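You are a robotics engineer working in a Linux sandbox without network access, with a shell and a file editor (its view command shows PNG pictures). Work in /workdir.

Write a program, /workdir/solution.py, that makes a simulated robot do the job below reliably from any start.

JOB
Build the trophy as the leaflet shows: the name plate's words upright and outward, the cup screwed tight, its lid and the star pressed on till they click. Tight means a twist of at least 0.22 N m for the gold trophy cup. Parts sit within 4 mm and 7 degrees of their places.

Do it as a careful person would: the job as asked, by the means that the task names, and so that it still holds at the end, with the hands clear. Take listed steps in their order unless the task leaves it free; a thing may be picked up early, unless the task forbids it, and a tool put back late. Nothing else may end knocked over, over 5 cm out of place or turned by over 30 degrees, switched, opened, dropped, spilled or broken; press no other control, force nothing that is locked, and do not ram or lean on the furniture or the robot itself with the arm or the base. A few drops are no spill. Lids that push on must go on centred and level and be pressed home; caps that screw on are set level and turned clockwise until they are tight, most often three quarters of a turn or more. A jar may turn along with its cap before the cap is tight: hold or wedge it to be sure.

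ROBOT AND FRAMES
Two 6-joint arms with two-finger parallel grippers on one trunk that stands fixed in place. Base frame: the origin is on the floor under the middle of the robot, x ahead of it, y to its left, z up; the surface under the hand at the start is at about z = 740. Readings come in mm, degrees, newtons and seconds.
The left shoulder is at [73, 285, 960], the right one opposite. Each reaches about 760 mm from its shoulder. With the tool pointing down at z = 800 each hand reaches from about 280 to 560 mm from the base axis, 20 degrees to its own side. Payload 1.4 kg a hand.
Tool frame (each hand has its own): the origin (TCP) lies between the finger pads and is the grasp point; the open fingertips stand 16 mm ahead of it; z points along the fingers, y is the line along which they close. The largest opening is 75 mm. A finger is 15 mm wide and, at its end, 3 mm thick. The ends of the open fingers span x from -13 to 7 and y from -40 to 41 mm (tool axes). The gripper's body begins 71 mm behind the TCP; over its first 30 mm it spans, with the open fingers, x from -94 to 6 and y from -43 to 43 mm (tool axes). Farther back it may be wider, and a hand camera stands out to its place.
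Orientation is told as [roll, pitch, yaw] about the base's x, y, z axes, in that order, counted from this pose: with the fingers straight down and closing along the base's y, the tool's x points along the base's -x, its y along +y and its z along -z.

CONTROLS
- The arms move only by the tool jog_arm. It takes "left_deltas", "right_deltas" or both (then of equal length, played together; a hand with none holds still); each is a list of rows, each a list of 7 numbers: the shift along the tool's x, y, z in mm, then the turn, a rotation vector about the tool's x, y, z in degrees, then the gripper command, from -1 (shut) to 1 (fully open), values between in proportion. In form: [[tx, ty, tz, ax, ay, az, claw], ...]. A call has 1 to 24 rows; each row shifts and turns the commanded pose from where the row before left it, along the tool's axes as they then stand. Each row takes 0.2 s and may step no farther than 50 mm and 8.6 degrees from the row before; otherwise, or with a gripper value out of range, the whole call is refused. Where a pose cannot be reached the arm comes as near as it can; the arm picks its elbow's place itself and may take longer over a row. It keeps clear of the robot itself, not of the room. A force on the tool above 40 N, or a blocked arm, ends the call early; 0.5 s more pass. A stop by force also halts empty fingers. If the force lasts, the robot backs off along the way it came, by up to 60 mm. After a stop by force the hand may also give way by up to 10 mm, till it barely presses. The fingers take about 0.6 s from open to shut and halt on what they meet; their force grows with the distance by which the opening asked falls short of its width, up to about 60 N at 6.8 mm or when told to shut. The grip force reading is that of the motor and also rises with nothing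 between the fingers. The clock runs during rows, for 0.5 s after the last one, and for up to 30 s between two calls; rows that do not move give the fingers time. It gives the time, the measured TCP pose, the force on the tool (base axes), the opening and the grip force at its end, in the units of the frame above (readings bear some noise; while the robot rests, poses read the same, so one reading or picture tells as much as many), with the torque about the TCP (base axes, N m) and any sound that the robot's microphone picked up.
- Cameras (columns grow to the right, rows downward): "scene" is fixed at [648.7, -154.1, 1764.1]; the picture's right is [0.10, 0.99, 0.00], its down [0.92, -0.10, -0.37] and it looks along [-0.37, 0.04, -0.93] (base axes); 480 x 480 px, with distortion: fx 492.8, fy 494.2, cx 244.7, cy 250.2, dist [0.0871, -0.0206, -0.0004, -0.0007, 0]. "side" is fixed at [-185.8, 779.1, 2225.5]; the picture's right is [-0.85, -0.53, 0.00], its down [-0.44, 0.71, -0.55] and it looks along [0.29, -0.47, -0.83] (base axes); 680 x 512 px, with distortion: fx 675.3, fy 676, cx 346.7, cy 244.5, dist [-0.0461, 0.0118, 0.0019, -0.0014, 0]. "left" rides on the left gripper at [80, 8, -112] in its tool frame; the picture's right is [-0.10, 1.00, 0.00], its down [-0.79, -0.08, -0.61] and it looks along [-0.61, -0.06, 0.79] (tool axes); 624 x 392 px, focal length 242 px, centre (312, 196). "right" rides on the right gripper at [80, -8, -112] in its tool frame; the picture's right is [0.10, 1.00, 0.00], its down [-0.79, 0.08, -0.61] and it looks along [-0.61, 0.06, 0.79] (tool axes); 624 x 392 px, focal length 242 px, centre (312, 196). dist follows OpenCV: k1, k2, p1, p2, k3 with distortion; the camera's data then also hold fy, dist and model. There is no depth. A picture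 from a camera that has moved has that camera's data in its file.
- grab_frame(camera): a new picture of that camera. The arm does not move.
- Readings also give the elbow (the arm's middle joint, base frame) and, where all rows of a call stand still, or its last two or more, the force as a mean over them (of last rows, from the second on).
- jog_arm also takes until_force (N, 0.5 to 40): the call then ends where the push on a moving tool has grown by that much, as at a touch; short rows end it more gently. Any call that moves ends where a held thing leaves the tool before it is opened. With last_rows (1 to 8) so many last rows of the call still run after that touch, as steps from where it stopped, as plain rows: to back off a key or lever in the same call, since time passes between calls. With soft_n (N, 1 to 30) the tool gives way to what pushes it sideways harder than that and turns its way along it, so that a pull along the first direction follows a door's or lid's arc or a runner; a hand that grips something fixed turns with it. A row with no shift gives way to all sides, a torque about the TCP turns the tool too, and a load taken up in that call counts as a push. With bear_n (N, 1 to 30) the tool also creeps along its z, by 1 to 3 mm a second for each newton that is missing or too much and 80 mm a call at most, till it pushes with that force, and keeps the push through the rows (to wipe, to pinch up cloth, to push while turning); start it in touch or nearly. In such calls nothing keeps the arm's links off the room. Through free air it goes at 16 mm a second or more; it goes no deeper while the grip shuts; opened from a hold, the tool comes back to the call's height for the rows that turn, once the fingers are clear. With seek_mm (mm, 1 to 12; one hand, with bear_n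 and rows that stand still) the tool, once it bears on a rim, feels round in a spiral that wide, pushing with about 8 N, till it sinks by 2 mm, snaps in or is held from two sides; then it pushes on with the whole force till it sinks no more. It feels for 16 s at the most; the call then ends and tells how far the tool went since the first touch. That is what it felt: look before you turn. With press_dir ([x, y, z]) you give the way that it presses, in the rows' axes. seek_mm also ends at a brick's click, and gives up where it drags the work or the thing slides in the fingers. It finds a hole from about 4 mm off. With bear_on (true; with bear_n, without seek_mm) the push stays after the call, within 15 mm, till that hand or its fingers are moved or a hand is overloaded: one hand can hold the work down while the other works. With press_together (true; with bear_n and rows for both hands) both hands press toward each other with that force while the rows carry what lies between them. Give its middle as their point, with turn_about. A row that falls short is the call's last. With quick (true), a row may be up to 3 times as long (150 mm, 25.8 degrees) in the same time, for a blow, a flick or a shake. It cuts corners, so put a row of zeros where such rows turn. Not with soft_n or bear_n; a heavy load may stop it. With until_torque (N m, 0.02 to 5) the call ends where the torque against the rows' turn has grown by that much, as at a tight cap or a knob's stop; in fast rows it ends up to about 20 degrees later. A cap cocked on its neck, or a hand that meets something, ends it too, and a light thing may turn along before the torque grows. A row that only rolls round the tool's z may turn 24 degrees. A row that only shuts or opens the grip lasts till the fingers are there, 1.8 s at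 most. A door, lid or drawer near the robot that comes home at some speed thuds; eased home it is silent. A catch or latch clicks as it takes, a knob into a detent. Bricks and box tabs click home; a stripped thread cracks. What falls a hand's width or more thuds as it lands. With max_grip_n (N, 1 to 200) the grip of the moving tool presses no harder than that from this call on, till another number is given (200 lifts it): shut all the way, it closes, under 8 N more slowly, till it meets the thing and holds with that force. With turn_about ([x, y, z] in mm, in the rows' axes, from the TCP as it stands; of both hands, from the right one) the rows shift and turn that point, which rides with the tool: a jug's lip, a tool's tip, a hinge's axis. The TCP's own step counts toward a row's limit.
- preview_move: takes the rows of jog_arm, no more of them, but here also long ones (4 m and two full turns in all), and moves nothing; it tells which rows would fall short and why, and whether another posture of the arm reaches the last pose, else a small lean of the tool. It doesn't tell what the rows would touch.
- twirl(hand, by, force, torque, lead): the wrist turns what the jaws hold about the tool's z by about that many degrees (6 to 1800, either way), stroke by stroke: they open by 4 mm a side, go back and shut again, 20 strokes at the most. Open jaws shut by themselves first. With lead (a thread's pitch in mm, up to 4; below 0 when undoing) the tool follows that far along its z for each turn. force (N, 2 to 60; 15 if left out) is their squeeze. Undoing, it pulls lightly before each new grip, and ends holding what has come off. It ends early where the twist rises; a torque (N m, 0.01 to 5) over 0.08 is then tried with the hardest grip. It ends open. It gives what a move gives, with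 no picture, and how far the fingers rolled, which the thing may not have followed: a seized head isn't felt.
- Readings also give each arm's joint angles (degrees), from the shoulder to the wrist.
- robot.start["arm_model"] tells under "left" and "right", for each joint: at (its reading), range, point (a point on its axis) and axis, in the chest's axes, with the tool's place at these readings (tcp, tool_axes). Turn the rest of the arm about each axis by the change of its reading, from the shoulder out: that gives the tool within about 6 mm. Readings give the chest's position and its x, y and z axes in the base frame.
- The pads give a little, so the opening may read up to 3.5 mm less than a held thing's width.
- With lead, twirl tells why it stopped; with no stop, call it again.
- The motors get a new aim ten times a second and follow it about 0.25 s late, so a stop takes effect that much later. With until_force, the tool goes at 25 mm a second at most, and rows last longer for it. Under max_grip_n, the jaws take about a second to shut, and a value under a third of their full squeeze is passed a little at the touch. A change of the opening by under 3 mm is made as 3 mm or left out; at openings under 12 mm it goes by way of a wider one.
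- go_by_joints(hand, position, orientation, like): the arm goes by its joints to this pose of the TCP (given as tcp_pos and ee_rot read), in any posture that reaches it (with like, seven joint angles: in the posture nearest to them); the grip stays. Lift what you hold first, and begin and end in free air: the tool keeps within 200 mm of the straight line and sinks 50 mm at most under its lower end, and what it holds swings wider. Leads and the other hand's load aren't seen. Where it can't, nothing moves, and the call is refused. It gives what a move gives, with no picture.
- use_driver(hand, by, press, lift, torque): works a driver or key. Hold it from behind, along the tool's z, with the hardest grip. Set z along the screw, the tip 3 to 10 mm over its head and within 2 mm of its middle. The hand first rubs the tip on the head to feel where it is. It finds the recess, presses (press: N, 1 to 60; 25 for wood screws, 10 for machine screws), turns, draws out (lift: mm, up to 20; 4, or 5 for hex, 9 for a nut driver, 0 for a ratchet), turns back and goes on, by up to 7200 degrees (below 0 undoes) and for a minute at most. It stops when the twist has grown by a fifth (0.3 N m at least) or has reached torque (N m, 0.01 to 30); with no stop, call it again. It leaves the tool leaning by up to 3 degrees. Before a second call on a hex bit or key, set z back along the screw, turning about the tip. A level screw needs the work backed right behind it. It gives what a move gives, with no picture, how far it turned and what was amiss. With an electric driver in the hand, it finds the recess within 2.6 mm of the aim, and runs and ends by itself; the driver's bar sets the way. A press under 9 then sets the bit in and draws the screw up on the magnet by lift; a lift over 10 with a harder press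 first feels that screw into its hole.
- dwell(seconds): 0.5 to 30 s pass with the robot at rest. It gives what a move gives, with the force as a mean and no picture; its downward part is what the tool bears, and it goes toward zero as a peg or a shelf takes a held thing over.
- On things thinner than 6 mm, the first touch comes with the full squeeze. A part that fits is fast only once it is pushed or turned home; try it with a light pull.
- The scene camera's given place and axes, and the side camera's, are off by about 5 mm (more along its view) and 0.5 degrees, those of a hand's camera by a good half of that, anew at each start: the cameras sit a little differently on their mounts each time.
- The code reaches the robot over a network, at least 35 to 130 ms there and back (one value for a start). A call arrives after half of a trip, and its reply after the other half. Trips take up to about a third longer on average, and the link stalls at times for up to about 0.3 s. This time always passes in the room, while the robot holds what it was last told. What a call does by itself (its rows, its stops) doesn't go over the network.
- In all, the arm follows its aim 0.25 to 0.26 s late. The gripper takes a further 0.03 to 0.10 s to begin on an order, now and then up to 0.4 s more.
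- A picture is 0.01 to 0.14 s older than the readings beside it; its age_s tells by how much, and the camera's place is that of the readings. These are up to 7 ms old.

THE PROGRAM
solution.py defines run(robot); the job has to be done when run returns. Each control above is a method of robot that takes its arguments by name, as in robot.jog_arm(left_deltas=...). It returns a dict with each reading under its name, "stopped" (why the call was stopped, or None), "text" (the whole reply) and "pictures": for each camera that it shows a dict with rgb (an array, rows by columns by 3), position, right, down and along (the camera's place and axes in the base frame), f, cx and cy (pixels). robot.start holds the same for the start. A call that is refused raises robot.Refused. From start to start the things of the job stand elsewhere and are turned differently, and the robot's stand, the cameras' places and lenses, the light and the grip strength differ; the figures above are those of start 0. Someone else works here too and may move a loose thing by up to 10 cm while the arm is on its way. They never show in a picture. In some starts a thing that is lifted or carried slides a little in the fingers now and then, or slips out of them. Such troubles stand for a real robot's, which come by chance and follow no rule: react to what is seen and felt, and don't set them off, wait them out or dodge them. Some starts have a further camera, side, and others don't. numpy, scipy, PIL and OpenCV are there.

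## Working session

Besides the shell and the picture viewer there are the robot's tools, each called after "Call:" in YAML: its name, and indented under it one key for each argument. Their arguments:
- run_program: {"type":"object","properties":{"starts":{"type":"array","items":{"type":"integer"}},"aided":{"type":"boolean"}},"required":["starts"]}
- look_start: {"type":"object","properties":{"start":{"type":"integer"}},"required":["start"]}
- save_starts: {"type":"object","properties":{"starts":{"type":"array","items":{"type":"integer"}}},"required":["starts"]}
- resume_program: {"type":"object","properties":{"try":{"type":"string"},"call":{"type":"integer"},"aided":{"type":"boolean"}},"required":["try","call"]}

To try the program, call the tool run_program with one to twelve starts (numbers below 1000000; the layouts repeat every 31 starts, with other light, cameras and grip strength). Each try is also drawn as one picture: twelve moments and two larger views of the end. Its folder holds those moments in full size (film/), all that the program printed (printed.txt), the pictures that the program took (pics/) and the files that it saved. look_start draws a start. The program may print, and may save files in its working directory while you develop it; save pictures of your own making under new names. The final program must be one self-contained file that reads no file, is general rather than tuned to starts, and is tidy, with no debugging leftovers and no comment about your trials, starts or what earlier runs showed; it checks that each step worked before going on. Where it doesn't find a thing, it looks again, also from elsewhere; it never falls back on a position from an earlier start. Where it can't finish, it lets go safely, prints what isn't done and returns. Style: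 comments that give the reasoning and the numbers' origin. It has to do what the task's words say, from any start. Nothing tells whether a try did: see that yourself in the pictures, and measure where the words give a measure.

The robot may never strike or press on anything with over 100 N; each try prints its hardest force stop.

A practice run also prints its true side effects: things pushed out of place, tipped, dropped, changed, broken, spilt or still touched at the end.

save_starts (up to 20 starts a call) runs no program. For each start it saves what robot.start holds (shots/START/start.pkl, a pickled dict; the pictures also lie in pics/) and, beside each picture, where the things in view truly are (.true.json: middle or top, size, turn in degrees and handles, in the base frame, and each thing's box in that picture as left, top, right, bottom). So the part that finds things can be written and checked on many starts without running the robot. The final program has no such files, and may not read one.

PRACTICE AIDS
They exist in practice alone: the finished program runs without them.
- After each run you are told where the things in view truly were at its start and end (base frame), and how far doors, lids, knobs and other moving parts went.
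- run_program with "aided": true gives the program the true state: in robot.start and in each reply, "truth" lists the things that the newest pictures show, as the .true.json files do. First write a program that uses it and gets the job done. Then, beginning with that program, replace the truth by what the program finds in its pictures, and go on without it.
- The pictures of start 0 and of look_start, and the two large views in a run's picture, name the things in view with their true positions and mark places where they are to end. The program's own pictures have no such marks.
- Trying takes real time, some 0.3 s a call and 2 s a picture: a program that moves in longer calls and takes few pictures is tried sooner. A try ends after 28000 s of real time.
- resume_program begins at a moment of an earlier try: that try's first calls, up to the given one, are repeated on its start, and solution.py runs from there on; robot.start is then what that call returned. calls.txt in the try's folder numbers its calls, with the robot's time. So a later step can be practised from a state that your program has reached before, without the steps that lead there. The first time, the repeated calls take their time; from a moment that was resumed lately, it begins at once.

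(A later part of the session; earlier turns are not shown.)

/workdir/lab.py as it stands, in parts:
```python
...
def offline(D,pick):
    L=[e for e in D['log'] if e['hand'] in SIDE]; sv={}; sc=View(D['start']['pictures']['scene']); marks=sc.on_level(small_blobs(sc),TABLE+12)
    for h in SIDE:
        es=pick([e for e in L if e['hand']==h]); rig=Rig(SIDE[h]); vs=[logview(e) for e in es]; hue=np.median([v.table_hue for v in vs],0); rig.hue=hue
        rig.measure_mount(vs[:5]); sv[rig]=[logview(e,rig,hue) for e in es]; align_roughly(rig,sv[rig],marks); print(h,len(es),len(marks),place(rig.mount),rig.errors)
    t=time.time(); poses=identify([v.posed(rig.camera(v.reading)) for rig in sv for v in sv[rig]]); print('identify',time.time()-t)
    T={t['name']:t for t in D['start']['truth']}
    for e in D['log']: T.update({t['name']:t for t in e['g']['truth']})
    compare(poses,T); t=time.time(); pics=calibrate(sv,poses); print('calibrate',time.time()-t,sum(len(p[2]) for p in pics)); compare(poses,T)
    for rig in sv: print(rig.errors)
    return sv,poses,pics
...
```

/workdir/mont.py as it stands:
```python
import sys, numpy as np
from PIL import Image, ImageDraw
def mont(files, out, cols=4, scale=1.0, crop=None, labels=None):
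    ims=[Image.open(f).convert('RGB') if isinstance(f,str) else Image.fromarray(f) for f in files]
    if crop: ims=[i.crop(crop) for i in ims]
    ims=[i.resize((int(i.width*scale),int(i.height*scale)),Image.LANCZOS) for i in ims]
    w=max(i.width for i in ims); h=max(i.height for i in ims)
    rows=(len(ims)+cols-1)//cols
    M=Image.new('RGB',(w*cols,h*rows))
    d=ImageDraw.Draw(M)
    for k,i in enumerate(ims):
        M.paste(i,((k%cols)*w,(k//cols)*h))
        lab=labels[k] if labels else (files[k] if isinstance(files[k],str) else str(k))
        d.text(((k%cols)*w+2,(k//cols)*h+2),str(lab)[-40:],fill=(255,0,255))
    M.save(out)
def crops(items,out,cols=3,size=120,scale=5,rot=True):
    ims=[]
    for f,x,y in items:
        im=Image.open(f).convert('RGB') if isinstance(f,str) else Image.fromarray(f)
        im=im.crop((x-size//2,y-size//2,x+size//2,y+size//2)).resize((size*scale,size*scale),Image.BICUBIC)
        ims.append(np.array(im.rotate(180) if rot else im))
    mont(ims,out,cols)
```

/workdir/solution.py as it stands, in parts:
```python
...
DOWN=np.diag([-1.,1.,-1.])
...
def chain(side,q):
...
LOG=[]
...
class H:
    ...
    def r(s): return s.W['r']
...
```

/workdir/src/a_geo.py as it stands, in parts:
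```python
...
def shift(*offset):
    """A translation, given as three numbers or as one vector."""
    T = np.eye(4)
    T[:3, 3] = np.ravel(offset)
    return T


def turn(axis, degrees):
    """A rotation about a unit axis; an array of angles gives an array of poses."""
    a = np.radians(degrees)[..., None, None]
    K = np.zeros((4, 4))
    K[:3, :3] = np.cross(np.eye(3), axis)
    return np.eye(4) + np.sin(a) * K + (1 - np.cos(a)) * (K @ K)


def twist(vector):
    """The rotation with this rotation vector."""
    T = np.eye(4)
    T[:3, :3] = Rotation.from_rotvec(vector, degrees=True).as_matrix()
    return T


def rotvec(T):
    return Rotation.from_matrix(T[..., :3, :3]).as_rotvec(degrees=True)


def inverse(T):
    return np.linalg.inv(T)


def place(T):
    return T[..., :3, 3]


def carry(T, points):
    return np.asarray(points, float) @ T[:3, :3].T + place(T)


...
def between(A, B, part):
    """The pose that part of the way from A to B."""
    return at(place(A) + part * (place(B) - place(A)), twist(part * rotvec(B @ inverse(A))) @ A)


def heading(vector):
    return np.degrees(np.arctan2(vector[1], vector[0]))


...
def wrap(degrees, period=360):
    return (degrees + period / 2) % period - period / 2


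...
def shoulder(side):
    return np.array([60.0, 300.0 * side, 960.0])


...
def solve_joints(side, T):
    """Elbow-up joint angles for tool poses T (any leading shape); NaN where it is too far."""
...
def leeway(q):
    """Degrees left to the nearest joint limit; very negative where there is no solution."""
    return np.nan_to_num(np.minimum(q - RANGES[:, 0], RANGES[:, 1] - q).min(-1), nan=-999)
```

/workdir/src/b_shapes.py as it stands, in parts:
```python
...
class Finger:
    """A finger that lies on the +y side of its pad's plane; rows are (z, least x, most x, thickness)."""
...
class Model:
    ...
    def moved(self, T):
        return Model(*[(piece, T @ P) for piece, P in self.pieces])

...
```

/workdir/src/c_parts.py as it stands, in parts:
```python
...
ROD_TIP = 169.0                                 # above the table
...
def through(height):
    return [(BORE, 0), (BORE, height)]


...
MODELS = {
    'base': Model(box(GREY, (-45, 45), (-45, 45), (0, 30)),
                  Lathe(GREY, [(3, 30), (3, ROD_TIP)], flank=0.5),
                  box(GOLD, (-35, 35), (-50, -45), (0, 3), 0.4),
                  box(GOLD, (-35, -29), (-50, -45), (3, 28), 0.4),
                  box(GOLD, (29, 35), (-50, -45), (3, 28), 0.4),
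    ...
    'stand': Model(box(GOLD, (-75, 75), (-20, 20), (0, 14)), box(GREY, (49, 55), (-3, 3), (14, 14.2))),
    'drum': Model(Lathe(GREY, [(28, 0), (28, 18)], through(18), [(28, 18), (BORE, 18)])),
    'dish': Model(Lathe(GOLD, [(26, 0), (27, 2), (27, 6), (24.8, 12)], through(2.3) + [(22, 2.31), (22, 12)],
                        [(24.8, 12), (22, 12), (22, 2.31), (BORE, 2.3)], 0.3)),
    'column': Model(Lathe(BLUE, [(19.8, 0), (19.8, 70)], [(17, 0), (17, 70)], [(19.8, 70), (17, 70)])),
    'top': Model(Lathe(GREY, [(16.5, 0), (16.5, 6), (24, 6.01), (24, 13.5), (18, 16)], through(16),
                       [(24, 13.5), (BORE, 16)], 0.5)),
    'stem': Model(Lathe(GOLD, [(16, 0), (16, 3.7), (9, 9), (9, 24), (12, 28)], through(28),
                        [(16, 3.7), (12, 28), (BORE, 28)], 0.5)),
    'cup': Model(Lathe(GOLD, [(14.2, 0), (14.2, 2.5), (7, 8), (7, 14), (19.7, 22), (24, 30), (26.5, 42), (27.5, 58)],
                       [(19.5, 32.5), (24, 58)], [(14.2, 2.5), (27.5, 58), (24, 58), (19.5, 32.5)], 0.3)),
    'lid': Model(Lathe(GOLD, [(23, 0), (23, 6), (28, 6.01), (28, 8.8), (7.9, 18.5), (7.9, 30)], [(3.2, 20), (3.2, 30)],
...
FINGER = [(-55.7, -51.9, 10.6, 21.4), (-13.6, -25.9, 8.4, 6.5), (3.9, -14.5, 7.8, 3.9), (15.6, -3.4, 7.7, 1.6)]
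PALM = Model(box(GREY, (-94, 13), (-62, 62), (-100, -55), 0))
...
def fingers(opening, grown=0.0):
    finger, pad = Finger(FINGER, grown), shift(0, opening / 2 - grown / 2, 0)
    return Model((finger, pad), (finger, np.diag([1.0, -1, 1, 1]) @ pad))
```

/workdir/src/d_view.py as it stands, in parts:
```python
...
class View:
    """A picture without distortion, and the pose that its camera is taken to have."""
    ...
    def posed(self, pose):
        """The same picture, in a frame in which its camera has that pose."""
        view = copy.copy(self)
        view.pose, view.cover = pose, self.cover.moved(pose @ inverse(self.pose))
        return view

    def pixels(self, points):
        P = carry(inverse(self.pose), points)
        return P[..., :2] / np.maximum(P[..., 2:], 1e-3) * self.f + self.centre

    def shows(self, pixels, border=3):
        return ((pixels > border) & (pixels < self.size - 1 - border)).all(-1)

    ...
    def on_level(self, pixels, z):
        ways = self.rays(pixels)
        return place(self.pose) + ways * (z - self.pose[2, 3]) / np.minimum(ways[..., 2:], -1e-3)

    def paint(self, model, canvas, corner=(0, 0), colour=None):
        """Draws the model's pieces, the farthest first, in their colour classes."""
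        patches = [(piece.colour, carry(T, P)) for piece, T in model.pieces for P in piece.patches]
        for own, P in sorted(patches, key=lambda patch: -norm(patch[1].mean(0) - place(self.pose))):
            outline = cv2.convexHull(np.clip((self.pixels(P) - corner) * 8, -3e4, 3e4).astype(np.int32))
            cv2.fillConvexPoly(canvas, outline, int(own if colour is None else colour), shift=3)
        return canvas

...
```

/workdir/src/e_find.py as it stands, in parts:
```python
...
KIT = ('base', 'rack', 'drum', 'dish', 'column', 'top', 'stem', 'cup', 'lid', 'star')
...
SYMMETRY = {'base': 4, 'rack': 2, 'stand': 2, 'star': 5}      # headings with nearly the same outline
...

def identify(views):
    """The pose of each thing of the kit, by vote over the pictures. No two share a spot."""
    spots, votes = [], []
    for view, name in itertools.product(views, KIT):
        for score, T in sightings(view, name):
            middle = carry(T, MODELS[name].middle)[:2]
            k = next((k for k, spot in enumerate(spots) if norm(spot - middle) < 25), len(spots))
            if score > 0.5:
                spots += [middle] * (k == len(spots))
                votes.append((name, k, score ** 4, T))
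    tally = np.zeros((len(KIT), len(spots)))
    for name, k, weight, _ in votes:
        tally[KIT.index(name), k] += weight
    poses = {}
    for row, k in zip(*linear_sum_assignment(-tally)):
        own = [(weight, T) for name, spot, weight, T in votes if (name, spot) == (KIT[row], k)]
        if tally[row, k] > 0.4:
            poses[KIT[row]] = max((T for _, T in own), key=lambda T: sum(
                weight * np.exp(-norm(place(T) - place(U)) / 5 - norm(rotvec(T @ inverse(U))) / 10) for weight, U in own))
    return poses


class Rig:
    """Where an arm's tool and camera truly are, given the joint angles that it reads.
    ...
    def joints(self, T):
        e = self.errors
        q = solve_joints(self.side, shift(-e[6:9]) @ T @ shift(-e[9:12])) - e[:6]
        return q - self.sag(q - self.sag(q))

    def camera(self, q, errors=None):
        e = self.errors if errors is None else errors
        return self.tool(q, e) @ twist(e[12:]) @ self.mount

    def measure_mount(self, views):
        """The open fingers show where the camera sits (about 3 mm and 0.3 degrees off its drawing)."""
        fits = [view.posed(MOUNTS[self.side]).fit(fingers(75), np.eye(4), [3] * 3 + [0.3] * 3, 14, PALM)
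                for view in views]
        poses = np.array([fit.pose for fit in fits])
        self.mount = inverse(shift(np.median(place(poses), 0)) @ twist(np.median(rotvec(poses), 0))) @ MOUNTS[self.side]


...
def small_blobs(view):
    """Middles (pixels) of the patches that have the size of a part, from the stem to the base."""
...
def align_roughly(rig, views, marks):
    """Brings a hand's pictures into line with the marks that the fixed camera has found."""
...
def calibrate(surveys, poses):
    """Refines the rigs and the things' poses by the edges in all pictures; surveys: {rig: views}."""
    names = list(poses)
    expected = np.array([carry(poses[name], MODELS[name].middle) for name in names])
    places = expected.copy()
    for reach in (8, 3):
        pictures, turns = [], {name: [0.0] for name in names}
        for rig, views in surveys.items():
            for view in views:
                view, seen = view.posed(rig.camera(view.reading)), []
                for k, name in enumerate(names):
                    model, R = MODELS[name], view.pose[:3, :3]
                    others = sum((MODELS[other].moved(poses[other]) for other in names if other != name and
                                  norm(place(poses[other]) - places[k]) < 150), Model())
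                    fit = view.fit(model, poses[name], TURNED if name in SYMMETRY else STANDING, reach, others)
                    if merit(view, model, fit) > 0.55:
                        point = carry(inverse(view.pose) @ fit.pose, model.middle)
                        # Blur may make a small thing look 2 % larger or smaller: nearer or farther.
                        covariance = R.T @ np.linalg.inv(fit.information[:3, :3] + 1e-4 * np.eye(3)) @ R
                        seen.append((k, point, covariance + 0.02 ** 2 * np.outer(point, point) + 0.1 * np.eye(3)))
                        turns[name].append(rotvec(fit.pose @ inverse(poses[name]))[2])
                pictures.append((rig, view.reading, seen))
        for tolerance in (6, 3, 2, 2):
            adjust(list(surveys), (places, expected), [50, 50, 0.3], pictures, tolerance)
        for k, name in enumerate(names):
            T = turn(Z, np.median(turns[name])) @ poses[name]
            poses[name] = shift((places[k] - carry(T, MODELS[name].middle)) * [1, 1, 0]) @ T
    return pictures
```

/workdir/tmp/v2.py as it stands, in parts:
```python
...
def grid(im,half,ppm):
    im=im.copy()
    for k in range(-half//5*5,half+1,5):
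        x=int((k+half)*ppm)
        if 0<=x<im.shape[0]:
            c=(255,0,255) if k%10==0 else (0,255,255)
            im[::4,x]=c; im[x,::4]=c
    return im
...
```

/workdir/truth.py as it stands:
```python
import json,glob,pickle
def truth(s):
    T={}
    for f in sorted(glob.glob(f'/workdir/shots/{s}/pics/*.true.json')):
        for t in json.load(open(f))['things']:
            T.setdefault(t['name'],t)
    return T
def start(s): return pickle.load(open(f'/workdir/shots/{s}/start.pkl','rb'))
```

```bash
cd /workdir; python - <<'E'
s=open('src/c_parts.py').read()
for a,b in [("box(GREY, (-45, 45), (-45, 45), (0, 30))","box(GREY, (-44.5, 44.5), (-44.5, 44.5), (0, 30))"),
("[(28, 0), (28, 18)], through(18), [(28, 18),","[(27.85, 0), (27.85, 18)], through(18), [(27.85, 18),"),
("(24.8, 12)","(24.6, 12)"),("(22, 2.31)","(21.8, 2.31)"),("(22, 12)","(21.8, 12)"),("(26, 0), (27, 2), (27, 6)","(26, 0), (26.8, 2), (26.8, 6)"),
("19.8","19.55"),("(17, 0), (17, 70)","(16.8, 0), (16.8, 70)"),("(17, 70)","(16.8, 70)"),("(24, 6.01), (24, 13.5)","(23.85, 6.01), (23.85, 13.5)"),("[(24, 13.5)","[(23.85, 13.5)"),("(27.5, 58)","(27.6, 58)"),("(24, 58)","(24.1, 58)")]:
    assert a in s,a; s=s.replace(a,b)
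open('src/c_parts.py','w').write(s)
s=open('src/e_find.py').read()
s=s.replace("may make a small thing look 2 % larger","may make a small thing look a few percent larger").replace("0.02 ** 2 * np.outer","0.04 ** 2 * np.outer")
open('src/e_find.py','w').write(s)
E
cat > src/f_arm.py <<'E'


# ---------------------------------------------------------------------------------------------
# Moving one arm. Its joints are soft and stick, so moves are worked out joint by joint.
# ---------------------------------------------------------------------------------------------

class Trouble(Exception):
    """A step did not go as it should."""


class Link:
    """The robot and its newest readings."""

    def __init__(self, robot):
        self.robot, self.reply = robot, robot.start

    def call(self, control, **arguments):
        self.reply = getattr(self.robot, control)(**arguments)
        return self.reply


class Arm:
    # Measured per joint: the angle by which it stops short of its aim, the play of its gear
    # to either side, and its stiffness in N m per degree.
    DRAG = np.array([0.33, 0.72, 0.6, 0.66, 0.48, 0.42])
    PLAY = np.array([0.13, 0.02, 0, 0, 0.09, 0.05])
    STIFFNESS = np.array([1.4, 1.4, 1.4, 0.175, 0.175, 0.175])
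    SCATTER = 0.15                              # degrees by which a joint's stop varies

    def __init__(self, link, name):
        self.link, self.name, self.side = link, name, 1 if name == 'left' else -1
        self.rig, self.table_hue = Rig(self.side), None
        self.held, self.hold = None, None       # the thing in the fingers and its pose in the tool frame
        self.claw, self.heard = 1.0, ''
        self.push = np.zeros(3)                 # force that the tool is to exert, in N
        self.bias, self.play, self.trim = np.zeros((3, 6))
        self.command = self.motors

    def read(self, key):
        return np.array(self.link.reply[f'{self.name}_{key}'], float)

    @property
    def motors(self):
        rotation = Rotation.from_euler('xyz', self.read('ee_rot'), degrees=True).as_rotvec(degrees=True)
        return solve_joints(self.side, shift(self.read('tcp_pos')) @ twist(rotation) @ DOWN)

    @property
    def q(self):
        return self.motors + self.play

    @property
    def pose(self):
        return self.rig.tool(self.q)

    @property
    def opening(self):
        return float(self.read('opening'))

    @property
    def force(self):
        return np.array(self.link.reply.get(f'{self.name}_mean force', self.read('contact_force')), float)

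    def resync(self):
        """Rows count from the commanded pose, which can't be read: this sets it to the present one."""
        self.command, self.trim, self.push = self.motors, np.zeros(6), np.zeros(3)
        try:
            self.link.call('go_by_joints', hand=self.name, position=self.read('tcp_pos').tolist(),
                           orientation=self.read('ee_rot').tolist(), like=self.read('joint angles').tolist())
        except self.link.robot.Refused:
            pass

    def rows(self, commands):
        """The jog rows that lead through these joint commands, within a row's 50 mm and 8.6 degrees."""
        rows = []
        for a, b in zip([self.command, *commands], commands):
            step = inverse(chain(self.side, a)[0]) @ chain(self.side, b)[0]
            poses = chain(self.side, np.linspace(a, b, int(max(norm(place(step)) / 42, norm(rotvec(step)) / 7.5)) + 2))[0]
            steps = inverse(poses[:-1]) @ poses[1:]
            rows += np.c_[place(steps), rotvec(steps), np.full(len(steps), self.claw)].tolist()
        return rows

    def send(self, commands, rest=1, **options):
        rows = self.rows(commands) + [[0, 0, 0, 0, 0, 0, self.claw]] * rest
        self.command = commands[-1] if len(commands) else self.command
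        for first in range(0, len(rows), 24):
            before = self.motors
            reply = self.link.call('jog_arm', **{f'{self.name}_deltas': rows[first:first + 24]}, **options)
            self.play = np.clip(self.play - (self.motors - before), -self.PLAY, self.PLAY)
            self.heard += str(reply.get('heard') or '')
            short = [key for key in reply if key.startswith(self.name) and 'out of reach' in key]
            if reply['stopped'] or short:
                self.resync()
                raise Trouble(f'the {self.name} arm stopped: {reply["stopped"] or short[0]}')

    def jacobian(self, point):
        """Shift of the point (mm) and turn of the tool (degrees) for a degree of each joint."""
        _, places, axes = chain(self.side, self.q + self.rig.errors[:6])
        return np.c_[np.radians(np.cross(axes, point - self.rig.errors[6:9] - places)), axes].T

    def follow(self, path, free=True, rest=1):
        """Leads the joints through these angles, each aimed past its goal by its drag.

        In free air, what is left of the error goes into the bias for the next moves.
        """
        start = last = self.q
        aim, way, commands = self.command - self.trim, np.zeros(6), []
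        # A force is made by aiming each joint off by its share of the torque, so the tool stays put.
        self.trim = np.degrees(self.jacobian(place(self.pose))[:3].T) / 1000 @ self.push / self.STIFFNESS
        for q in path:
            moves = abs(q - last) > 0.1
            way, last = np.where(moves, np.sign(q - last), way), np.where(moves, q, last)
            aim = np.where(moves, q + self.bias + (self.DRAG + self.PLAY) * way, aim)
            commands.append(aim + self.trim)
        self.send(commands, rest)
        if free:
            error = (last - self.q) * (way != 0) * (abs(self.q - start) > 0.2)
            self.bias += error - 0.75 * np.clip(error, -0.25, 0.25)

    def swing(self, corners, pace):
        """Goes through the joint angles in corners, starting and ending gently; pace in mm a row."""
        corners = np.vstack([self.q, corners])
        tools = chain(self.side, corners)[0]
        lengths = np.maximum(norm(np.diff(place(tools), axis=0), axis=1), 5 * abs(np.diff(corners, axis=0)).max(1))
        along = np.r_[0, np.cumsum(lengths + 1e-3)]
        stations = along[-1] * (1 - np.cos(np.linspace(0, np.pi, int(1.5 * along[-1] / pace) + 3)[1:])) / 2
        self.follow(np.array([np.interp(stations, along, column) for column in corners.T]).T)

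    def line(self, goal, pace=15, free=True):
        """Moves the tool straight to the goal pose."""
        start = self.pose
        count = int(max(norm(place(goal) - place(start)), 4 * norm(rotvec(goal @ inverse(start)))) / pace) + 1
        path = self.rig.joints(np.array([between(start, goal, k / count) for k in range(1, count + 1)]))
        if leeway(path).min() < -1:
            raise Trouble(f'the {self.name} arm cannot reach that far')
        self.follow(path, free)

    def nudge(self, goal, point=None, pace=3, free=True, weights=(1, 1, 1, 0.6, 0.6, 0.3)):
        """A small move that brings a point of the tool frame where the goal pose puts it.

        Each joint that moves adds its scatter, so the set of joints is taken that promises the
        least error; weights count it in mm and degrees. Tells whether any move was worth making.
        """
        pose, point = self.pose, np.zeros(3) if point is None else point
        wanted = np.r_[carry(goal, point) - carry(pose, point), rotvec(goal @ inverse(pose))] * weights
        J = self.jacobian(carry(pose, point)) * np.array(weights)[:, None]
        options = []
        for used in itertools.product((0, 1), repeat=6):
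            step = np.linalg.lstsq(J * used, wanted, rcond=None)[0]
            if (abs(step) > 0.11).sum() == sum(used) and leeway(self.q + step) > min(0, leeway(self.q)) - 0.5:
                options.append((norm(J @ step - wanted) ** 2 + norm(J * used * self.SCATTER) ** 2, step))
        step = min(options, key=lambda option: option[0])[1]
        if abs(step).max() < 0.1:
            return False
        self.follow(np.linspace(self.q, self.q + step, int(norm(wanted[:3]) / pace) + 2)[1:], free)
        return True

    def settle(self, goal, point=None, tries=3, **options):
        """Gets as near to the goal pose as the joints' friction allows."""
        if norm(place(goal) - place(self.pose)) > 12 or norm(rotvec(goal @ inverse(self.pose))) > 4:
            self.line(goal)
        for _ in range(tries):
            if not self.nudge(goal, point, **options):
                break

    def open(self, width):
        self.claw = float(np.clip(width / 37.5 - 1, -1, 1))
        self.held = self.hold = None
        self.send([], 2)

    def shut(self, newtons):
        self.claw = -1.0
        self.send([], 3, max_grip_n=newtons)
        return self.opening

    def look(self):
        """A picture from the hand's camera, posed in the base frame, with the hand's own cover marked."""
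        view = View(self.link.robot.grab_frame(camera=self.name)['pictures'][self.name], self.table_hue)
        view.reading, view.pose = self.q, self.rig.camera(self.q)
        return self.covered(view)

    def covered(self, view):
        view.cover = (fingers(self.opening, 1) + PALM).moved(view.pose @ inverse(self.rig.mount))
        view.paint(view.cover, view.labels, colour=UNSEEN)
        return view
E
cat > src/g_room.py <<'E'


# ---------------------------------------------------------------------------------------------
# Free space, and ways through it.
# ---------------------------------------------------------------------------------------------

def hand_spheres(side, opening):
    """Centres (tool frame) and radii of spheres that wrap the fingers, body, wrist and camera."""
    half = np.array(Finger(FINGER).corners)
    half = np.vstack([*half, *(half[:-1] + half[1:]) / 2]) + [0, opening / 2, 0]
    spheres = [(*p, 0) for p in np.vstack([half, half * [1, -1, 1]])]
    spheres += [(x, y, -80, 26) for x in (-72, -40, -10) for y in (-36, 0, 36)]
    spheres += [(-44, 0, -125, 36), (-44, 0, -165, 36), (80, 8 * side, -112, 24), (35, 0, -118, 14)]
    return np.array(spheres, float)


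def cylinder_gap(points, x, y, radius, top):
    out, up = np.hypot(points[..., 0] - x, points[..., 1] - y) - radius, points[..., 2] - top
    return np.hypot(np.maximum(out, 0), np.maximum(up, 0)) + np.minimum(np.maximum(out, up), 0)


def facing(side, point, tilt, yaw=0.0):
    """A tool pose at the point: leaning away from the arm by tilt, then turned about the vertical."""
    return shift(point) @ turn(Z, heading(point - shoulder(side)) + yaw) @ turn(Y, -np.asarray(tilt)) @ DOWN


def polar(side, bearing, radius, z):
    return carry(turn(Z, bearing), radius * X) + shoulder(side) * [1, 1, 0] + z * Z


class Room:
    """Where the table lies, and what stands on or behind it."""

    CELL, CORNER, CELLS = 10.0, np.array([0.0, -900.0]), (110, 180)     # a grid over the arms' reach

    def __init__(self, arms):
        self.arms, self.posts = arms, {}        # posts: name -> [(x, y, radius, top)]
        self.centres = np.moveaxis(np.indices(self.CELLS), 0, -1) * self.CELL + self.CORNER
        self.walls = self.boards = np.full(self.CELLS, 999.0)
        self.table = np.zeros(self.CELLS)

    def lookup(self, grid, points):
        cells = np.clip((points[..., :2] - self.CORNER) / self.CELL + 0.5, 0, np.array(self.CELLS) - 1).astype(int)
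        return grid[cells[..., 0], cells[..., 1]]

    def chart(self, views):
        """Table top is what shows green in at least two pictures; what rises behind it is in the way."""
        points, votes = np.dstack([self.centres, np.full(self.CELLS, TABLE)]), np.zeros(self.CELLS)
        for view in views:
            uv = view.pixels(points)
            green = cv2.erode((view.labels == GREEN).astype(np.uint8), np.ones((3, 3)))
            votes += cv2.remap(green, uv.astype(np.float32), None, cv2.INTER_NEAREST) * view.shows(uv)
        disc = cv2.getStructuringElement(cv2.MORPH_ELLIPSE, (13, 13))       # fills in the parts' footprints
        table = cv2.morphologyEx((votes >= 2).astype(np.uint8), cv2.MORPH_OPEN, np.ones((3, 3)))
        table = cv2.morphologyEx(table, cv2.MORPH_CLOSE, disc)
        behind = (table == 0) & np.any([self.lookup(cv2.erode(table, np.ones((5, 5))), u * self.centres)
                                        for u in np.linspace(0.2, 1, 30)], axis=0)
        within = cv2.fillConvexPoly(np.zeros_like(table), cv2.convexHull(cv2.findNonZero(table)), 1)
        within = cv2.erode(within, np.ones((5, 5))) > 0

        def distance(blocked):
            inner, outer = (cv2.distanceTransform(m.astype(np.uint8), cv2.DIST_L2, 5) for m in (blocked, ~blocked))
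            return self.CELL * np.minimum(outer - inner, 99)

        self.walls, self.boards, self.table = distance(behind & ~within), distance(behind & within), distance(table == 0)

    def gap(self, points, skip=()):
        """Distance of points from the walls, the leaflet and all things but those in skip."""
        height = points[..., 2] - TABLE
        # The leaflet stands on the table, 265 mm high, and leans back by a third of that.
        gap = np.minimum(self.lookup(self.walls, points),
                         np.maximum(self.lookup(self.boards, points) + 0.3 * height, height - 275))
        for name, posts in self.posts.items():
            for post in posts if name not in skip else ():
                gap = np.minimum(gap, cylinder_gap(points, *post))
        return gap

    def body(self, arm, q, opening, load=None):
        """Spheres (centres for each posture, radii) of an arm with its hand and load."""
        spheres = hand_spheres(arm.side, opening)
        if load is not None:
            spheres = np.vstack([spheres, np.c_[load, np.zeros(len(load))]])
        tool, places, _ = chain(arm.side, q + arm.rig.errors[:6])
        hand = spheres[:, :3] @ np.swapaxes(tool[..., :3, :3], -1, -2) + place(tool)[..., None, :]
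        links = [places[..., k, :] * (1 - u) + places[..., k + 1, :] * u for k in (1, 2) for u in (0.25, 0.5, 0.75, 1)]
        centres = np.concatenate([hand, np.stack(links, -2)], -2) + arm.rig.errors[6:9]
        return centres, np.r_[spheres[:, 3], [40] * len(links)]

    def clearance(self, arm, q, opening, load=None, skip=(), floor=True):
        """The least gap round the arm for each posture in q. Without floor, fingers and load may touch the table."""
        q = np.nan_to_num(q)
        centres, radii = self.body(arm, q, opening, load)
        gap = np.minimum(self.gap(centres, skip), np.where(floor | (radii > 0), centres[..., 2] - TABLE, 999))
        # The robot's shelf and shoulders, both where they are and where its controller keeps off them.
        drawn = (chain(arm.side, q)[0] @ inverse(arm.rig.tool(q)))[..., None, :3, :]
        for points in (centres, (drawn[..., :3] @ centres[..., None])[..., 0] + drawn[..., 3]):
            own = np.maximum(points[..., 0] - 160, points[..., 2] - 845)
            for side in (1, -1):
                own = np.minimum(own, cylinder_gap(points, *shoulder(side)[:2], 60, 1000))
            gap[..., :-8] = np.minimum(gap, own)[..., :-8]
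        other = next(a for a in self.arms if a is not arm)
        theirs, their_radii = self.body(other, other.q, other.opening)
        for centre, radius in zip(theirs[-21::2], their_radii[-21::2]):
            gap = np.minimum(gap, norm(centres - centre, axis=-1) - radius - 25)
        return (gap - radii).min(-1)

    def route(self, arm, goal, load=None):
        """Joint-space corners of the shortest of some ways to the goal that keeps 25 mm clear."""
        start, side = arm.q, arm.side
        stations = [(radius, z, tilt) for z, tilt in ((880, 0), (880, 30), (960, 10), (1020, 20), (1100, 35), (1180, 50))
                    for radius in (260, 340, 420, 500)]
        bends = arm.rig.joints(np.array([facing(side, polar(side, 0, r, z), tilt) for r, z, tilt in stations]))
        ways = [[goal]]
        for bend in bends[leeway(bends) > 3]:
            a, m, b = (np.r_[q[0], bend[1:4], q[4:]] for q in (start, (start + goal) / 2, goal))
            level = [np.r_[q[0], bend[1:]] for q in (start, goal)]
            ways += [[a, goal], [m, goal], [b, goal], [a, b, goal], [*level, goal]]

        def dense(way):
            corners = np.vstack([start, way])
            return np.vstack([np.linspace(p, q, int(abs(q - p).max() / 2.5) + 2) for p, q in zip(corners, corners[1:])])

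        best = (-np.inf, None)
        for way in sorted(ways, key=lambda way: norm(np.diff([start, *way], axis=0) * [2, 1, 1, 0.6, 0.6, 0.3], axis=1).sum()):
            path = dense(way)
            gaps = self.clearance(arm, path, arm.opening, load)
            travelled = np.r_[0, np.cumsum(norm(np.diff(place(chain(side, path)[0]), axis=0), axis=1))]
            # Near its ends a way can't be asked to keep much clearer than the ends themselves.
            needed = np.minimum(25, np.minimum(gaps[0] + 0.15 * travelled, gaps[-1] + 0.15 * (travelled[-1] - travelled)) - 4)
            best = max(best, ((gaps - needed).min(), way), key=lambda option: option[0])
            if best[0] >= 0:
                break
        if best[0] < -15:
            raise Trouble(f'there is no clear way for the {arm.name} arm')
        return best[1]
E
cat > src/h_bench.py <<'E'


# ---------------------------------------------------------------------------------------------
# The bench: what is known of the things on it, and how to look at, fetch and set down one.
# ---------------------------------------------------------------------------------------------

# Each part's pose in the finished trophy, from the leaflet and the parts' heights.
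SEATS = {'plate': shift(0, -46.7, 3), 'drum': shift(0, 0, 30), 'dish': shift(0, 0, 48), 'column': shift(0, 0, 52),
         'top': shift(0, 0, 116), 'stem': shift(0, 0, 132), 'cup': shift(0, 0, 160), 'lid': shift(0, 0, 212),
         'star': shift(0, 0, 234)}

# Viewpoints for measuring an arm: bearing from the line to the parts, radius, height, tilt, swing, roll.
# They stay above the rod (z = 909) and bring every joint into play.
SURVEY = [(0, 250, 1000, 0, 0, 0), (22, 360, 965, 5, 0, -10), (28, 300, 970, 0, 0, -60), (15, 340, 980, 15, -30, -25),
          (0, 420, 965, 22, 0, 0), (-15, 340, 980, 15, 30, 25), (-25, 330, 970, 0, 0, 60), (-20, 370, 965, 5, 0, 10),
          (-8, 400, 965, 12, -15, 80), (8, 400, 965, 12, 15, -80), (0, 330, 1060, 20, 0, 0)]


class Bench:
    def __init__(self, robot):
        self.link = Link(robot)
        self.arms = [Arm(self.link, 'left'), Arm(self.link, 'right')]
        self.room = Room(self.arms)
        self.poses, self.built = {}, []         # loose things' poses; the parts that are on the base

    def model(self, name):
        if name == 'base':
            return sum((MODELS[part].moved(SEATS[part]) for part in self.built), MODELS['base'])
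        return MODELS[name]

    def note(self, name, pose):
        """Records where a thing now stands (None: nowhere), for finding it and for keeping clear of it."""
        self.poses.pop(name, None)
        self.room.posts.pop(name, None)
        if pose is None:
            return
        self.poses[name] = pose
        points = carry(pose, self.model(name).points)
        if name == 'base':
            posts = [(*carry(pose, [x, y, 0])[:2], 34, TABLE + 41) for x in (-22, 22) for y in (-25, 22)]
            stack = [carry(SEATS[part], MODELS[part].points)[:, 2].max() for part in self.built if part != 'plate']
            posts += [(*pose[:2, 3], 12, TABLE + ROD_TIP), (*pose[:2, 3], 29, TABLE + max(stack, default=0))]
        elif name in ('rack', 'stand'):
            posts = [(*carry(pose, [x, 0, 0])[:2], 24, TABLE + 14) for x in np.linspace(-58, 58, 5)]
            posts += [(*carry(pose, [x, 0, 0])[:2], 12, TABLE + 42) for x in (-47, -25, -3) if name == 'rack']
        else:
            middle = carry(pose, MODELS[name].middle)[:2]
            posts = [(*middle, norm(points[:, :2] - middle, axis=1).max(), points[:, 2].max())]
        self.room.posts[name] = posts

    def load(self, name, hold):
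        """Some points on a held thing, in the tool frame."""
        points = self.model(name).points
        return carry(hold, points[::len(points) // 40 + 1])

    def travel(self, arm, goal):
        q = arm.rig.joints(goal)
        if leeway(q) < 0:
            raise Trouble(f'the {arm.name} arm cannot reach that far')
        load = self.load(arm.held, arm.hold) if arm.held else None
        arm.swing(self.room.route(arm, q, load), 22 if arm.held else 36)

    def park(self, arm):
        """Takes an arm high and to its own side, out of the other's way."""
        home = facing(arm.side, polar(arm.side, 22 * arm.side, 270, 1070), 25)
        if norm(place(arm.pose) - place(home)) > 25:
            self.travel(arm, home)

    def use(self, arm):
        for other in self.arms:
            if other is not arm:
                self.park(other)

    def tour(self, arm, target, viewpoints):
        """Pictures of the table round the target from those viewpoints that are free."""
        views = []
        for bearing, radius, z, tilt, swing, roll in viewpoints:
            point = polar(arm.side, heading(target - shoulder(arm.side)) + bearing, radius, z)
            goal = facing(arm.side, point, tilt) @ turn(X, -swing) @ turn(Z, -roll)
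            q = arm.rig.joints(goal)
            load = self.load(arm.held, arm.hold) if arm.held else None
            if leeway(q) > 2 and self.room.clearance(arm, q, arm.opening, load) > 20:
                self.travel(arm, goal)
                views.append(arm.look())
        return views

    def survey(self):
        """Finds the kit, and measures both arms against it."""
        for arm in self.arms:
            arm.resync()
            arm.open(75)
        # Until the things are known, nothing may sweep lower than the rod's tip.
        self.room.posts['unknown'] = [(450, 0, 600, TABLE + ROD_TIP)]
        for arm in self.arms:
            self.park(arm)
        scene = View(self.link.robot.grab_frame(camera='scene')['pictures']['scene'])
        marks = scene.on_level(small_blobs(scene), TABLE + 12)
        marks = marks[(marks[:, 0] > 180) & (norm(marks[:, :2], axis=1) < 850)]
        if len(marks) < 3:
            raise Trouble('the parts are not in view')
        surveys = {}
        for arm in self.arms:
            views = surveys[arm.rig] = self.tour(arm, np.median(marks, 0), SURVEY)
            self.park(arm)
            arm.table_hue = np.median([view.table_hue for view in views], 0)
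            arm.rig.measure_mount(views[::2])
            for view in views:
                arm.covered(view)
            align_roughly(arm.rig, views, marks)
        poses = identify([view.posed(rig.camera(view.reading)) for rig in surveys for view in surveys[rig]], KIT)
        calibrate(surveys, poses)
        self.room.chart([scene] + [view.posed(rig.camera(view.reading)) for rig in surveys for view in surveys[rig]])
        del self.room.posts['unknown']
        for name, pose in poses.items():
            self.note(name, pose)
E
sed -i 's/^def identify(views):/def identify(views, names):/; s/itertools.product(views, KIT)/itertools.product(views, names)/; s/np.zeros((len(KIT), len(spots)))/np.zeros((len(names), len(spots)))/; s/KIT.index(name)/names.index(name)/; s/KIT\[row\]/names[row]/g' src/e_find.py
sed -i 's/for rig in sv for v in sv\[rig\]\]); print/for rig in sv for v in sv[rig]],KIT); print/' lab.py
cat > devhook.py <<'E'


import pickle, time, traceback
np.set_printoptions(precision=2,suppress=True,linewidth=170)
TN={'trophy base':'base','parts stand':'rack','white marble drum':'drum','gold column dish':'dish','blue column':'column','silver column top':'top','gold cup stem':'stem','gold trophy cup':'cup','gold cup lid':'lid','red star':'star','silver name plate':'plate'}
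TT={}; LOG=[]; CALLS=[0]; B=[None]
class Spy:
    def __init__(s,robot): s.robot=robot; s.start=robot.start; s.Refused=robot.Refused; s.note(robot.start)
    def note(s,r):
        for t in r.get('truth') or []: TT[TN.get(t['name'],t['name'])]=t
    def __getattr__(s,k):
        def f(**kw):
            CALLS[0]+=1; r=getattr(s.robot,k)(**kw); s.note(r)
            if k=='grab_frame':
                b=B[0]; arm=next((a for a in b.arms if a.name==kw['camera']),None)
                LOG.append(dict(call=CALLS[0],cam=kw['camera'],g=r,r=b.link.reply,q=arm.q if arm else None,held=arm.held if arm else None,hold=arm.hold if arm else None,poses=dict(b.poses),built=list(b.built)))
            elif k!='preview_move':
                ex=[l for l in r['text'].split('\n') if l and not l.startswith(('left_','right_','chest','clock','stopped: None','stops'))]
                if ex: print('   call',CALLS[0],ex)
            return r
        return f
def compare(poses):
    A=[];Bb=[];N=[]
    for k,t in TT.items():
        if k in poses:
            m=MODELS['stand' if k=='rack' else k].middle; A.append(carry(poses[k],m)[:2]); Bb.append(t['centre'][:2]); N.append((k,t))
    if len(A)<2: return
    A=np.array(A);Bb=np.array(Bb); a,b=A-A.mean(0),Bb-Bb.mean(0); th=np.degrees(np.arctan2((a[:,0]*b[:,1]-a[:,1]*b[:,0]).sum(),(a*b).sum())); e=a@turn(Z,th)[:2,:2].T-b
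    print('  frame',A.mean(0)-Bb.mean(0),round(th,2),'scale',round(100*(norm(a)/norm(b)-1),2),'missing',set(KIT)-set(poses),' '.join(f"{k}:{norm(x):.1f}"+(f"/{wrap(heading(poses[k][:3,0])+th-t['yaw']):.0f}" if k in SYMMETRY else '') for (k,t),x in zip(N,e)))
def state(b):
    return dict(poses=dict(b.poses),built=list(b.built),maps=(b.room.walls,b.room.boards,b.room.table),arms=[{k:v for k,v in a.__dict__.items() if k not in('link','rig')}|dict(errors=a.rig.errors,mount=a.rig.mount) for a in b.arms],TT=dict(TT),call=CALLS[0])
def restore(b,st):
    b.built=list(st['built']); b.room.walls,b.room.boards,b.room.table=st['maps']; TT.update(st['TT']); CALLS[0]=st['call']
    for a,d in zip(b.arms,st['arms']):
        d=dict(d); a.rig.errors=d.pop('errors'); a.rig.mount=d.pop('mount'); a.__dict__.update(d)
    for n,p in st['poses'].items(): b.note(n,p)
STATES={}
def mark(tag): STATES[CALLS[0]]=pickle.loads(pickle.dumps(state(B[0]))); print(f'-- {tag} call {CALLS[0]} clock {B[0].link.reply["clock"]} cpu {time.process_time():.0f}')
def run(robot):
    spy=Spy(robot); b=B[0]=(Job if 'Job' in globals() else Bench)(spy)
    try:
        if RESUME: restore(b,pickle.loads(RESUME))
        experiment(b)
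    except Exception: print(traceback.format_exc()[-1500:])
    finally:
        pickle.dump(dict(log=LOG,states=STATES,end=state(b)),open('log.pkl','wb'))
E
cat > build.py <<'E'
# build.py EXPERIMENT [RUN CALL]  -> dev solution ; build.py final
import sys,glob,pickle
src=''.join(open(f).read() for f in sorted(glob.glob('/workdir/src/[a-y]_*.py')))
if sys.argv[1]=='final': src+=open('/workdir/src/z_run.py').read()
else:
    st=pickle.dumps(pickle.load(open(f'/workdir/runs/{sys.argv[2]}/log.pkl','rb'))['states'][int(sys.argv[3])]) if len(sys.argv)>2 else None
    src+=open('/workdir/devhook.py').read()+f'RESUME={st!r}\n'+open(sys.argv[1]).read()
compile(src,'solution.py','exec'); open('/workdir/solution.py','w').write(src)
E
cat > x1.py <<'E'
def experiment(b):
    b.survey(); mark('survey'); compare(b.poses)
    for a in b.arms: print(a.rig.errors,a.bias)
E
python build.py x1.py
```

```text
(no output)
```

Call:
run_program:
  starts: [0,3,7]
  aided: true

```text
start 0: the program ran to its end; ended at 101 s after 55 calls; force stops 0; side effects: none; picture: runs/027_start0/film.png
truly, at the start (base frame, mm): trophy base middle [336.0, -165.0, 824.0], turned -98.0 degrees; silver name plate middle [467.0, 98.0, 763.0], turned -94.0 degrees; white marble drum middle [492.0, -93.0, 749.0], turned -76.0 degrees; gold column dish middle [357.0, -427.0, 746.0], turned -138.0 degrees; blue column middle [388.0, -14.0, 775.0], turned -54.0 degrees; silver column top middle [494.0, -198.0, 748.0], turned 39.0 degrees; gold cup stem middle [370.0, 119.0, 754.0], turned 31.0 degrees; gold trophy cup middle [231.0, -478.0, 769.0], turned -164.0 degrees; gold cup lid middle [263.0, -345.0, 755.0], turned -144.0 degrees; red star middle [226.0, 285.0, 746.0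], turned -9.0 degrees; parts stand middle [466.0, 73.0, 747.0], turned -94.0 degrees; leaflet middle [663.0, -20.0, 873.0], turned -90.0 degrees
truly, at the end (base frame, mm): trophy base middle [336.0, -165.0, 824.0], turned -98.0 degrees; silver name plate middle [467.0, 98.0, 763.0], turned -94.0 degrees; white marble drum middle [492.0, -93.0, 749.0], turned -76.0 degrees; gold column dish middle [357.0, -427.0, 746.0], turned -138.0 degrees; blue column middle [388.0, -14.0, 775.0], turned -54.0 degrees; silver column top middle [494.0, -198.0, 748.0], turned 39.0 degrees; gold cup stem middle [370.0, 119.0, 754.0], turned 31.0 degrees; gold trophy cup middle [231.0, -478.0, 769.0], turned -164.0 degrees; gold cup lid middle [263.0, -345.0, 755.0], turned -144.0 degrees; red star middle [226.0, 285.0, 746.0], turned -9.0 degrees
eft joints allow a turn about the tool's z of: [120.0, -120.0]"]
   call 10 ["left joints allow a turn about the tool's z of: [110.0, -130.0]"]
   call 12 ["left joints allow a turn about the tool's z of: [60.0, -180.0]"]
   call 14 ["left joints allow a turn about the tool's z of: [80.0, -160.0]"]
   call 16 ["left joints allow a turn about the tool's z of: [120.0, -120.0]"]
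   call 18 ["left joints allow a turn about the tool's z of: [160.0, -80.0]"]
   call 20 ["left joints allow a turn about the tool's z of: [180.0, -60.0]"]
   call 22 ["left joints allow a turn about the tool's z of: [130.0, -110.0]"]
   call 24 ["left joints allow a turn about the tool's z of: [190.0, -50.0]"]
   call 26 ["left joints allow a turn about the tool's z of: [100.0, -140.0]"]
   call 27 ["left joints allow a turn about the tool's z of: [50.0, -190.0]"]
   call 29 ["left joints allow a turn about the tool's z of: [120.0, -120.0]"]
   call 31 ["left joints allow a turn about the tool's z of: [120.0, -120.0]"]
   call 32 ["right joints allow a turn about the tool's z of: [120.0, -120.0]"]
   call 34 ["right joints allow a turn about the tool's z of: [110.0, -130.0]"]
   call 36 ["right joints allow a turn about the tool's z of: [60.0, -180.0]"]
   call 38 ["right joints allow a turn about the tool's z of: [80.0, -160.0]"]
   call 40 ["right joints allow a turn about the tool's z of: [120.0, -120.0]"]
   call 42 ["right joints allow a turn about the tool's z of: [160.0, -80.0]"]
   call 44 ["right joints allow a turn about the tool's z of: [180.0, -60.0]"]
   call 46 ["right joints allow a turn about the tool's z of: [130.0, -110.0]"]
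   call 48 ["right joints allow a turn about the tool's z of: [190.0, -50.0]"]
   call 50 ["right joints allow a turn about the tool's z of: [100.0, -140.0]"]
   call 51 ["right joints allow a turn about the tool's z of: [50.0, -190.0]"]
   call 53 ["right joints allow a turn about the tool's z of: [120.0, -120.0]"]
   call 55 ["right joints allow a turn about the tool's z of: [120.0, -120.0]"]
-- survey call 55 clock 101.4 cpu 43
  frame [-6.25 -4.65] 0.31 scale 0.98 missing set() base:0.6/0 drum:0.7 dish:2.8 column:0.6 top:0.3 stem:1.7 cup:4.3 lid:2.7 star:6.2/1 rack:0.9/0
[  0.91   0.21  -0.83  -3.29   1.29  -0.95 -19.48   1.13  10.88   0.37   0.06  -0.24   0.03  -0.42  -0.01] [ 0.1   0.03 -0.01  0.22  0.01  0.1 ]
[-0.71 -0.24  0.83  4.49 -0.38 -1.15 17.46  0.82 -0.45 -0.46  0.79  0.25  0.03 -0.31 -0.23] [ 0.26  0.06 -0.   -0.15 -0.05  0.02]

start 3: the program ran to its end; ended at 97 s after 55 calls; force stops 0; side effects: none; picture: runs/027_start3/film.png
truly, at the start (base frame, mm): trophy base middle [511.0, 77.0, 824.0], turned 71.0 degrees; silver name plate middle [656.0, 66.0, 763.0], turned -67.0 degrees; white marble drum middle [535.0, -41.0, 749.0], turned 146.0 degrees; gold column dish middle [569.0, -242.0, 746.0], turned -12.0 degrees; blue column middle [426.0, 220.0, 775.0], turned 158.0 degrees; silver column top middle [546.0, -432.0, 748.0], turned -72.0 degrees; gold cup stem middle [417.0, 288.0, 754.0], turned 175.0 degrees; gold trophy cup middle [409.0, -118.0, 769.0], turned 80.0 degrees; gold cup lid middle [653.0, -246.0, 755.0], turned 17.0 degrees; red star middle [501.0, 229.0, 746.0], turned -135.0 degrees
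truly, at the end (base frame, mm): trophy base middle [511.0, 77.0, 824.0], turned 71.0 degrees; silver name plate middle [656.0, 66.0, 763.0], turned -67.0 degrees; white marble drum middle [535.0, -41.0, 749.0], turned 146.0 degrees; gold column dish middle [569.0, -242.0, 746.0], turned -12.0 degrees; blue column middle [426.0, 220.0, 775.0], turned 158.0 degrees; silver column top middle [546.0, -432.0, 748.0], turned -72.0 degrees; gold cup stem middle [417.0, 288.0, 754.0], turned 175.0 degrees; gold trophy cup middle [409.0, -118.0, 769.0], turned 80.0 degrees; gold cup lid middle [653.0, -246.0, 755.0], turned 17.0 degrees; red star middle [501.0, 229.0, 746.0], turned -135.0 degrees
"]
   call 8 ["left joints allow a turn about the tool's z of: [120.0, -120.0]"]
   call 10 ["left joints allow a turn about the tool's z of: [110.0, -130.0]"]
   call 12 ["left joints allow a turn about the tool's z of: [60.0, -180.0]"]
   call 14 ["left joints allow a turn about the tool's z of: [80.0, -160.0]"]
   call 16 ["left joints allow a turn about the tool's z of: [120.0, -120.0]"]
   call 18 ["left joints allow a turn about the tool's z of: [160.0, -80.0]"]
   call 20 ["left joints allow a turn about the tool's z of: [180.0, -60.0]"]
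   call 22 ["left joints allow a turn about the tool's z of: [130.0, -110.0]"]
   call 24 ["left joints allow a turn about the tool's z of: [190.0, -50.0]"]
   call 26 ["left joints allow a turn about the tool's z of: [100.0, -140.0]"]
   call 27 ["left joints allow a turn about the tool's z of: [50.0, -190.0]"]
   call 29 ["left joints allow a turn about the tool's z of: [120.0, -120.0]"]
   call 31 ["left joints allow a turn about the tool's z of: [120.0, -120.0]"]
   call 32 ["right joints allow a turn about the tool's z of: [120.0, -120.0]"]
   call 34 ["right joints allow a turn about the tool's z of: [110.0, -130.0]"]
   call 36 ["right joints allow a turn about the tool's z of: [60.0, -180.0]"]
   call 38 ["right joints allow a turn about the tool's z of: [80.0, -160.0]"]
   call 40 ["right joints allow a turn about the tool's z of: [120.0, -120.0]"]
   call 42 ["right joints allow a turn about the tool's z of: [160.0, -80.0]"]
   call 44 ["right joints allow a turn about the tool's z of: [180.0, -60.0]"]
   call 46 ["right joints allow a turn about the tool's z of: [130.0, -110.0]"]
   call 48 ["right joints allow a turn about the tool's z of: [190.0, -50.0]"]
   call 50 ["right joints allow a turn about the tool's z of: [100.0, -140.0]"]
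   call 51 ["right joints allow a turn about the tool's z of: [50.0, -190.0]"]
   call 53 ["right joints allow a turn about the tool's z of: [120.0, -120.0]"]
   call 55 ["right joints allow a turn about the tool's z of: [120.0, -120.0]"]
-- survey call 55 clock 97.2 cpu 47
  frame [ 3.01 -0.11] 0.21 scale 0.1 missing set() base:0.6/-0 drum:0.2 dish:0.2 column:0.9 top:1.1 stem:0.5 cup:0.4 lid:0.5 star:0.5/0 rack:0.9/0
[ 0.32 -0.97  0.27 -1.99  0.58 -1.29 -2.14 -0.22 -0.46  0.57  0.03  0.32 -0.1  -0.04  0.  ] [ 0.15 -0.1  -0.01  0.05  0.08  0.05]
[-0.29 -0.64  0.04  1.05 -0.1  -2.69  9.4   1.6  -1.14  0.61 -0.68  0.3   0.28 -0.19  0.16] [-0.02 -0.03  0.21 -0.09 -0.66  0.02]

start 7: the program ran to its end; ended at 102 s after 55 calls; force stops 0; side effects: none; picture: runs/027_start7/film.png
truly, at the start (base frame, mm): trophy base middle [500.0, -76.0, 824.0], turned -135.0 degrees; silver name plate middle [705.0, 24.0, 763.0], turned -120.0 degrees; white marble drum middle [520.0, 194.0, 749.0], turned -67.0 degrees; gold column dish middle [486.0, -213.0, 746.0], turned 164.0 degrees; blue column middle [610.0, -115.0, 775.0], turned -48.0 degrees; silver column top middle [354.0, -416.0, 748.0], turned -174.0 degrees; gold cup stem middle [430.0, -153.0, 754.0], turned 48.0 degrees; gold trophy cup middle [554.0, 47.0, 769.0], turned -149.0 degrees; gold cup lid middle [344.0, 4.0, 755.0], turned 115.0 degrees; red star middle [375.0, -92.0, 746.0], turned -45.0 degrees
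truly, at the end (base frame, mm): trophy base middle [500.0, -76.0, 824.0], turned -135.0 degrees; silver name plate middle [705.0, 24.0, 763.0], turned -120.0 degrees; white marble drum middle [520.0, 194.0, 749.0], turned -67.0 degrees; gold column dish middle [486.0, -213.0, 746.0], turned 164.0 degrees; blue column middle [610.0, -115.0, 775.0], turned -48.0 degrees; silver column top middle [354.0, -416.0, 748.0], turned -174.0 degrees; gold cup stem middle [430.0, -153.0, 754.0], turned 48.0 degrees; gold trophy cup middle [554.0, 47.0, 769.0], turned -149.0 degrees; gold cup lid middle [344.0, 4.0, 755.0], turned 115.0 degrees; red star middle [375.0, -92.0, 746.0], turned -45.0 degrees; ribbon spool middle [382.0, -693.0, 754.0], turned -128.0 degrees
  call 8 ["left joints allow a turn about the tool's z of: [120.0, -120.0]"]
   call 10 ["left joints allow a turn about the tool's z of: [110.0, -130.0]"]
   call 12 ["left joints allow a turn about the tool's z of: [60.0, -180.0]"]
   call 14 ["left joints allow a turn about the tool's z of: [80.0, -160.0]"]
   call 16 ["left joints allow a turn about the tool's z of: [120.0, -120.0]"]
   call 18 ["left joints allow a turn about the tool's z of: [160.0, -80.0]"]
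   call 20 ["left joints allow a turn about the tool's z of: [180.0, -60.0]"]
   call 22 ["left joints allow a turn about the tool's z of: [130.0, -110.0]"]
   call 24 ["left joints allow a turn about the tool's z of: [190.0, -50.0]"]
   call 26 ["left joints allow a turn about the tool's z of: [100.0, -140.0]"]
   call 27 ["left joints allow a turn about the tool's z of: [50.0, -190.0]"]
   call 29 ["left joints allow a turn about the tool's z of: [120.0, -120.0]"]
   call 31 ["left joints allow a turn about the tool's z of: [120.0, -120.0]"]
   call 32 ["right joints allow a turn about the tool's z of: [120.0, -120.0]"]
   call 34 ["right joints allow a turn about the tool's z of: [110.0, -130.0]"]
   call 36 ["right joints allow a turn about the tool's z of: [60.0, -180.0]"]
   call 38 ["right joints allow a turn about the tool's z of: [80.0, -160.0]"]
   call 40 ["right joints allow a turn about the tool's z of: [120.0, -120.0]"]
   call 42 ["right joints allow a turn about the tool's z of: [160.0, -80.0]"]
   call 44 ["right joints allow a turn about the tool's z of: [180.0, -60.0]"]
   call 46 ["right joints allow a turn about the tool's z of: [130.0, -110.0]"]
   call 48 ["right joints allow a turn about the tool's z of: [190.0, -50.0]"]
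   call 50 ["right joints allow a turn about the tool's z of: [100.0, -140.0]"]
   call 51 ["right joints allow a turn about the tool's z of: [50.0, -190.0]"]
   call 53 ["right joints allow a turn about the tool's z of: [120.0, -120.0]"]
   call 55 ["right joints allow a turn about the tool's z of: [120.0, -120.0]"]
-- survey call 55 clock 101.7 cpu 50
  frame [-0.36  3.9 ] -0.39 scale 0.53 missing set() base:0.3/-0 drum:1.9 dish:1.0 column:0.9 top:2.4 stem:0.2 cup:0.6 lid:1.2 star:0.7/-0 rack:0.1/0
[ 0.24 -0.35 -0.27  1.44  2.69 -0.89  1.63 -3.39  0.7   0.51 -0.45  0.31 -0.01 -0.16  0.13] [-0.09 -0.11  0.53 -0.36 -0.03 -0.06]
[ 0.44 -1.03  1.09  0.04  0.28 -1.22  8.59  0.58  0.43  0.13 -0.62  0.49  0.22 -0.22  0.16] [-0.13 -0.11 -0.05  0.24 -0.63  0.06]
```

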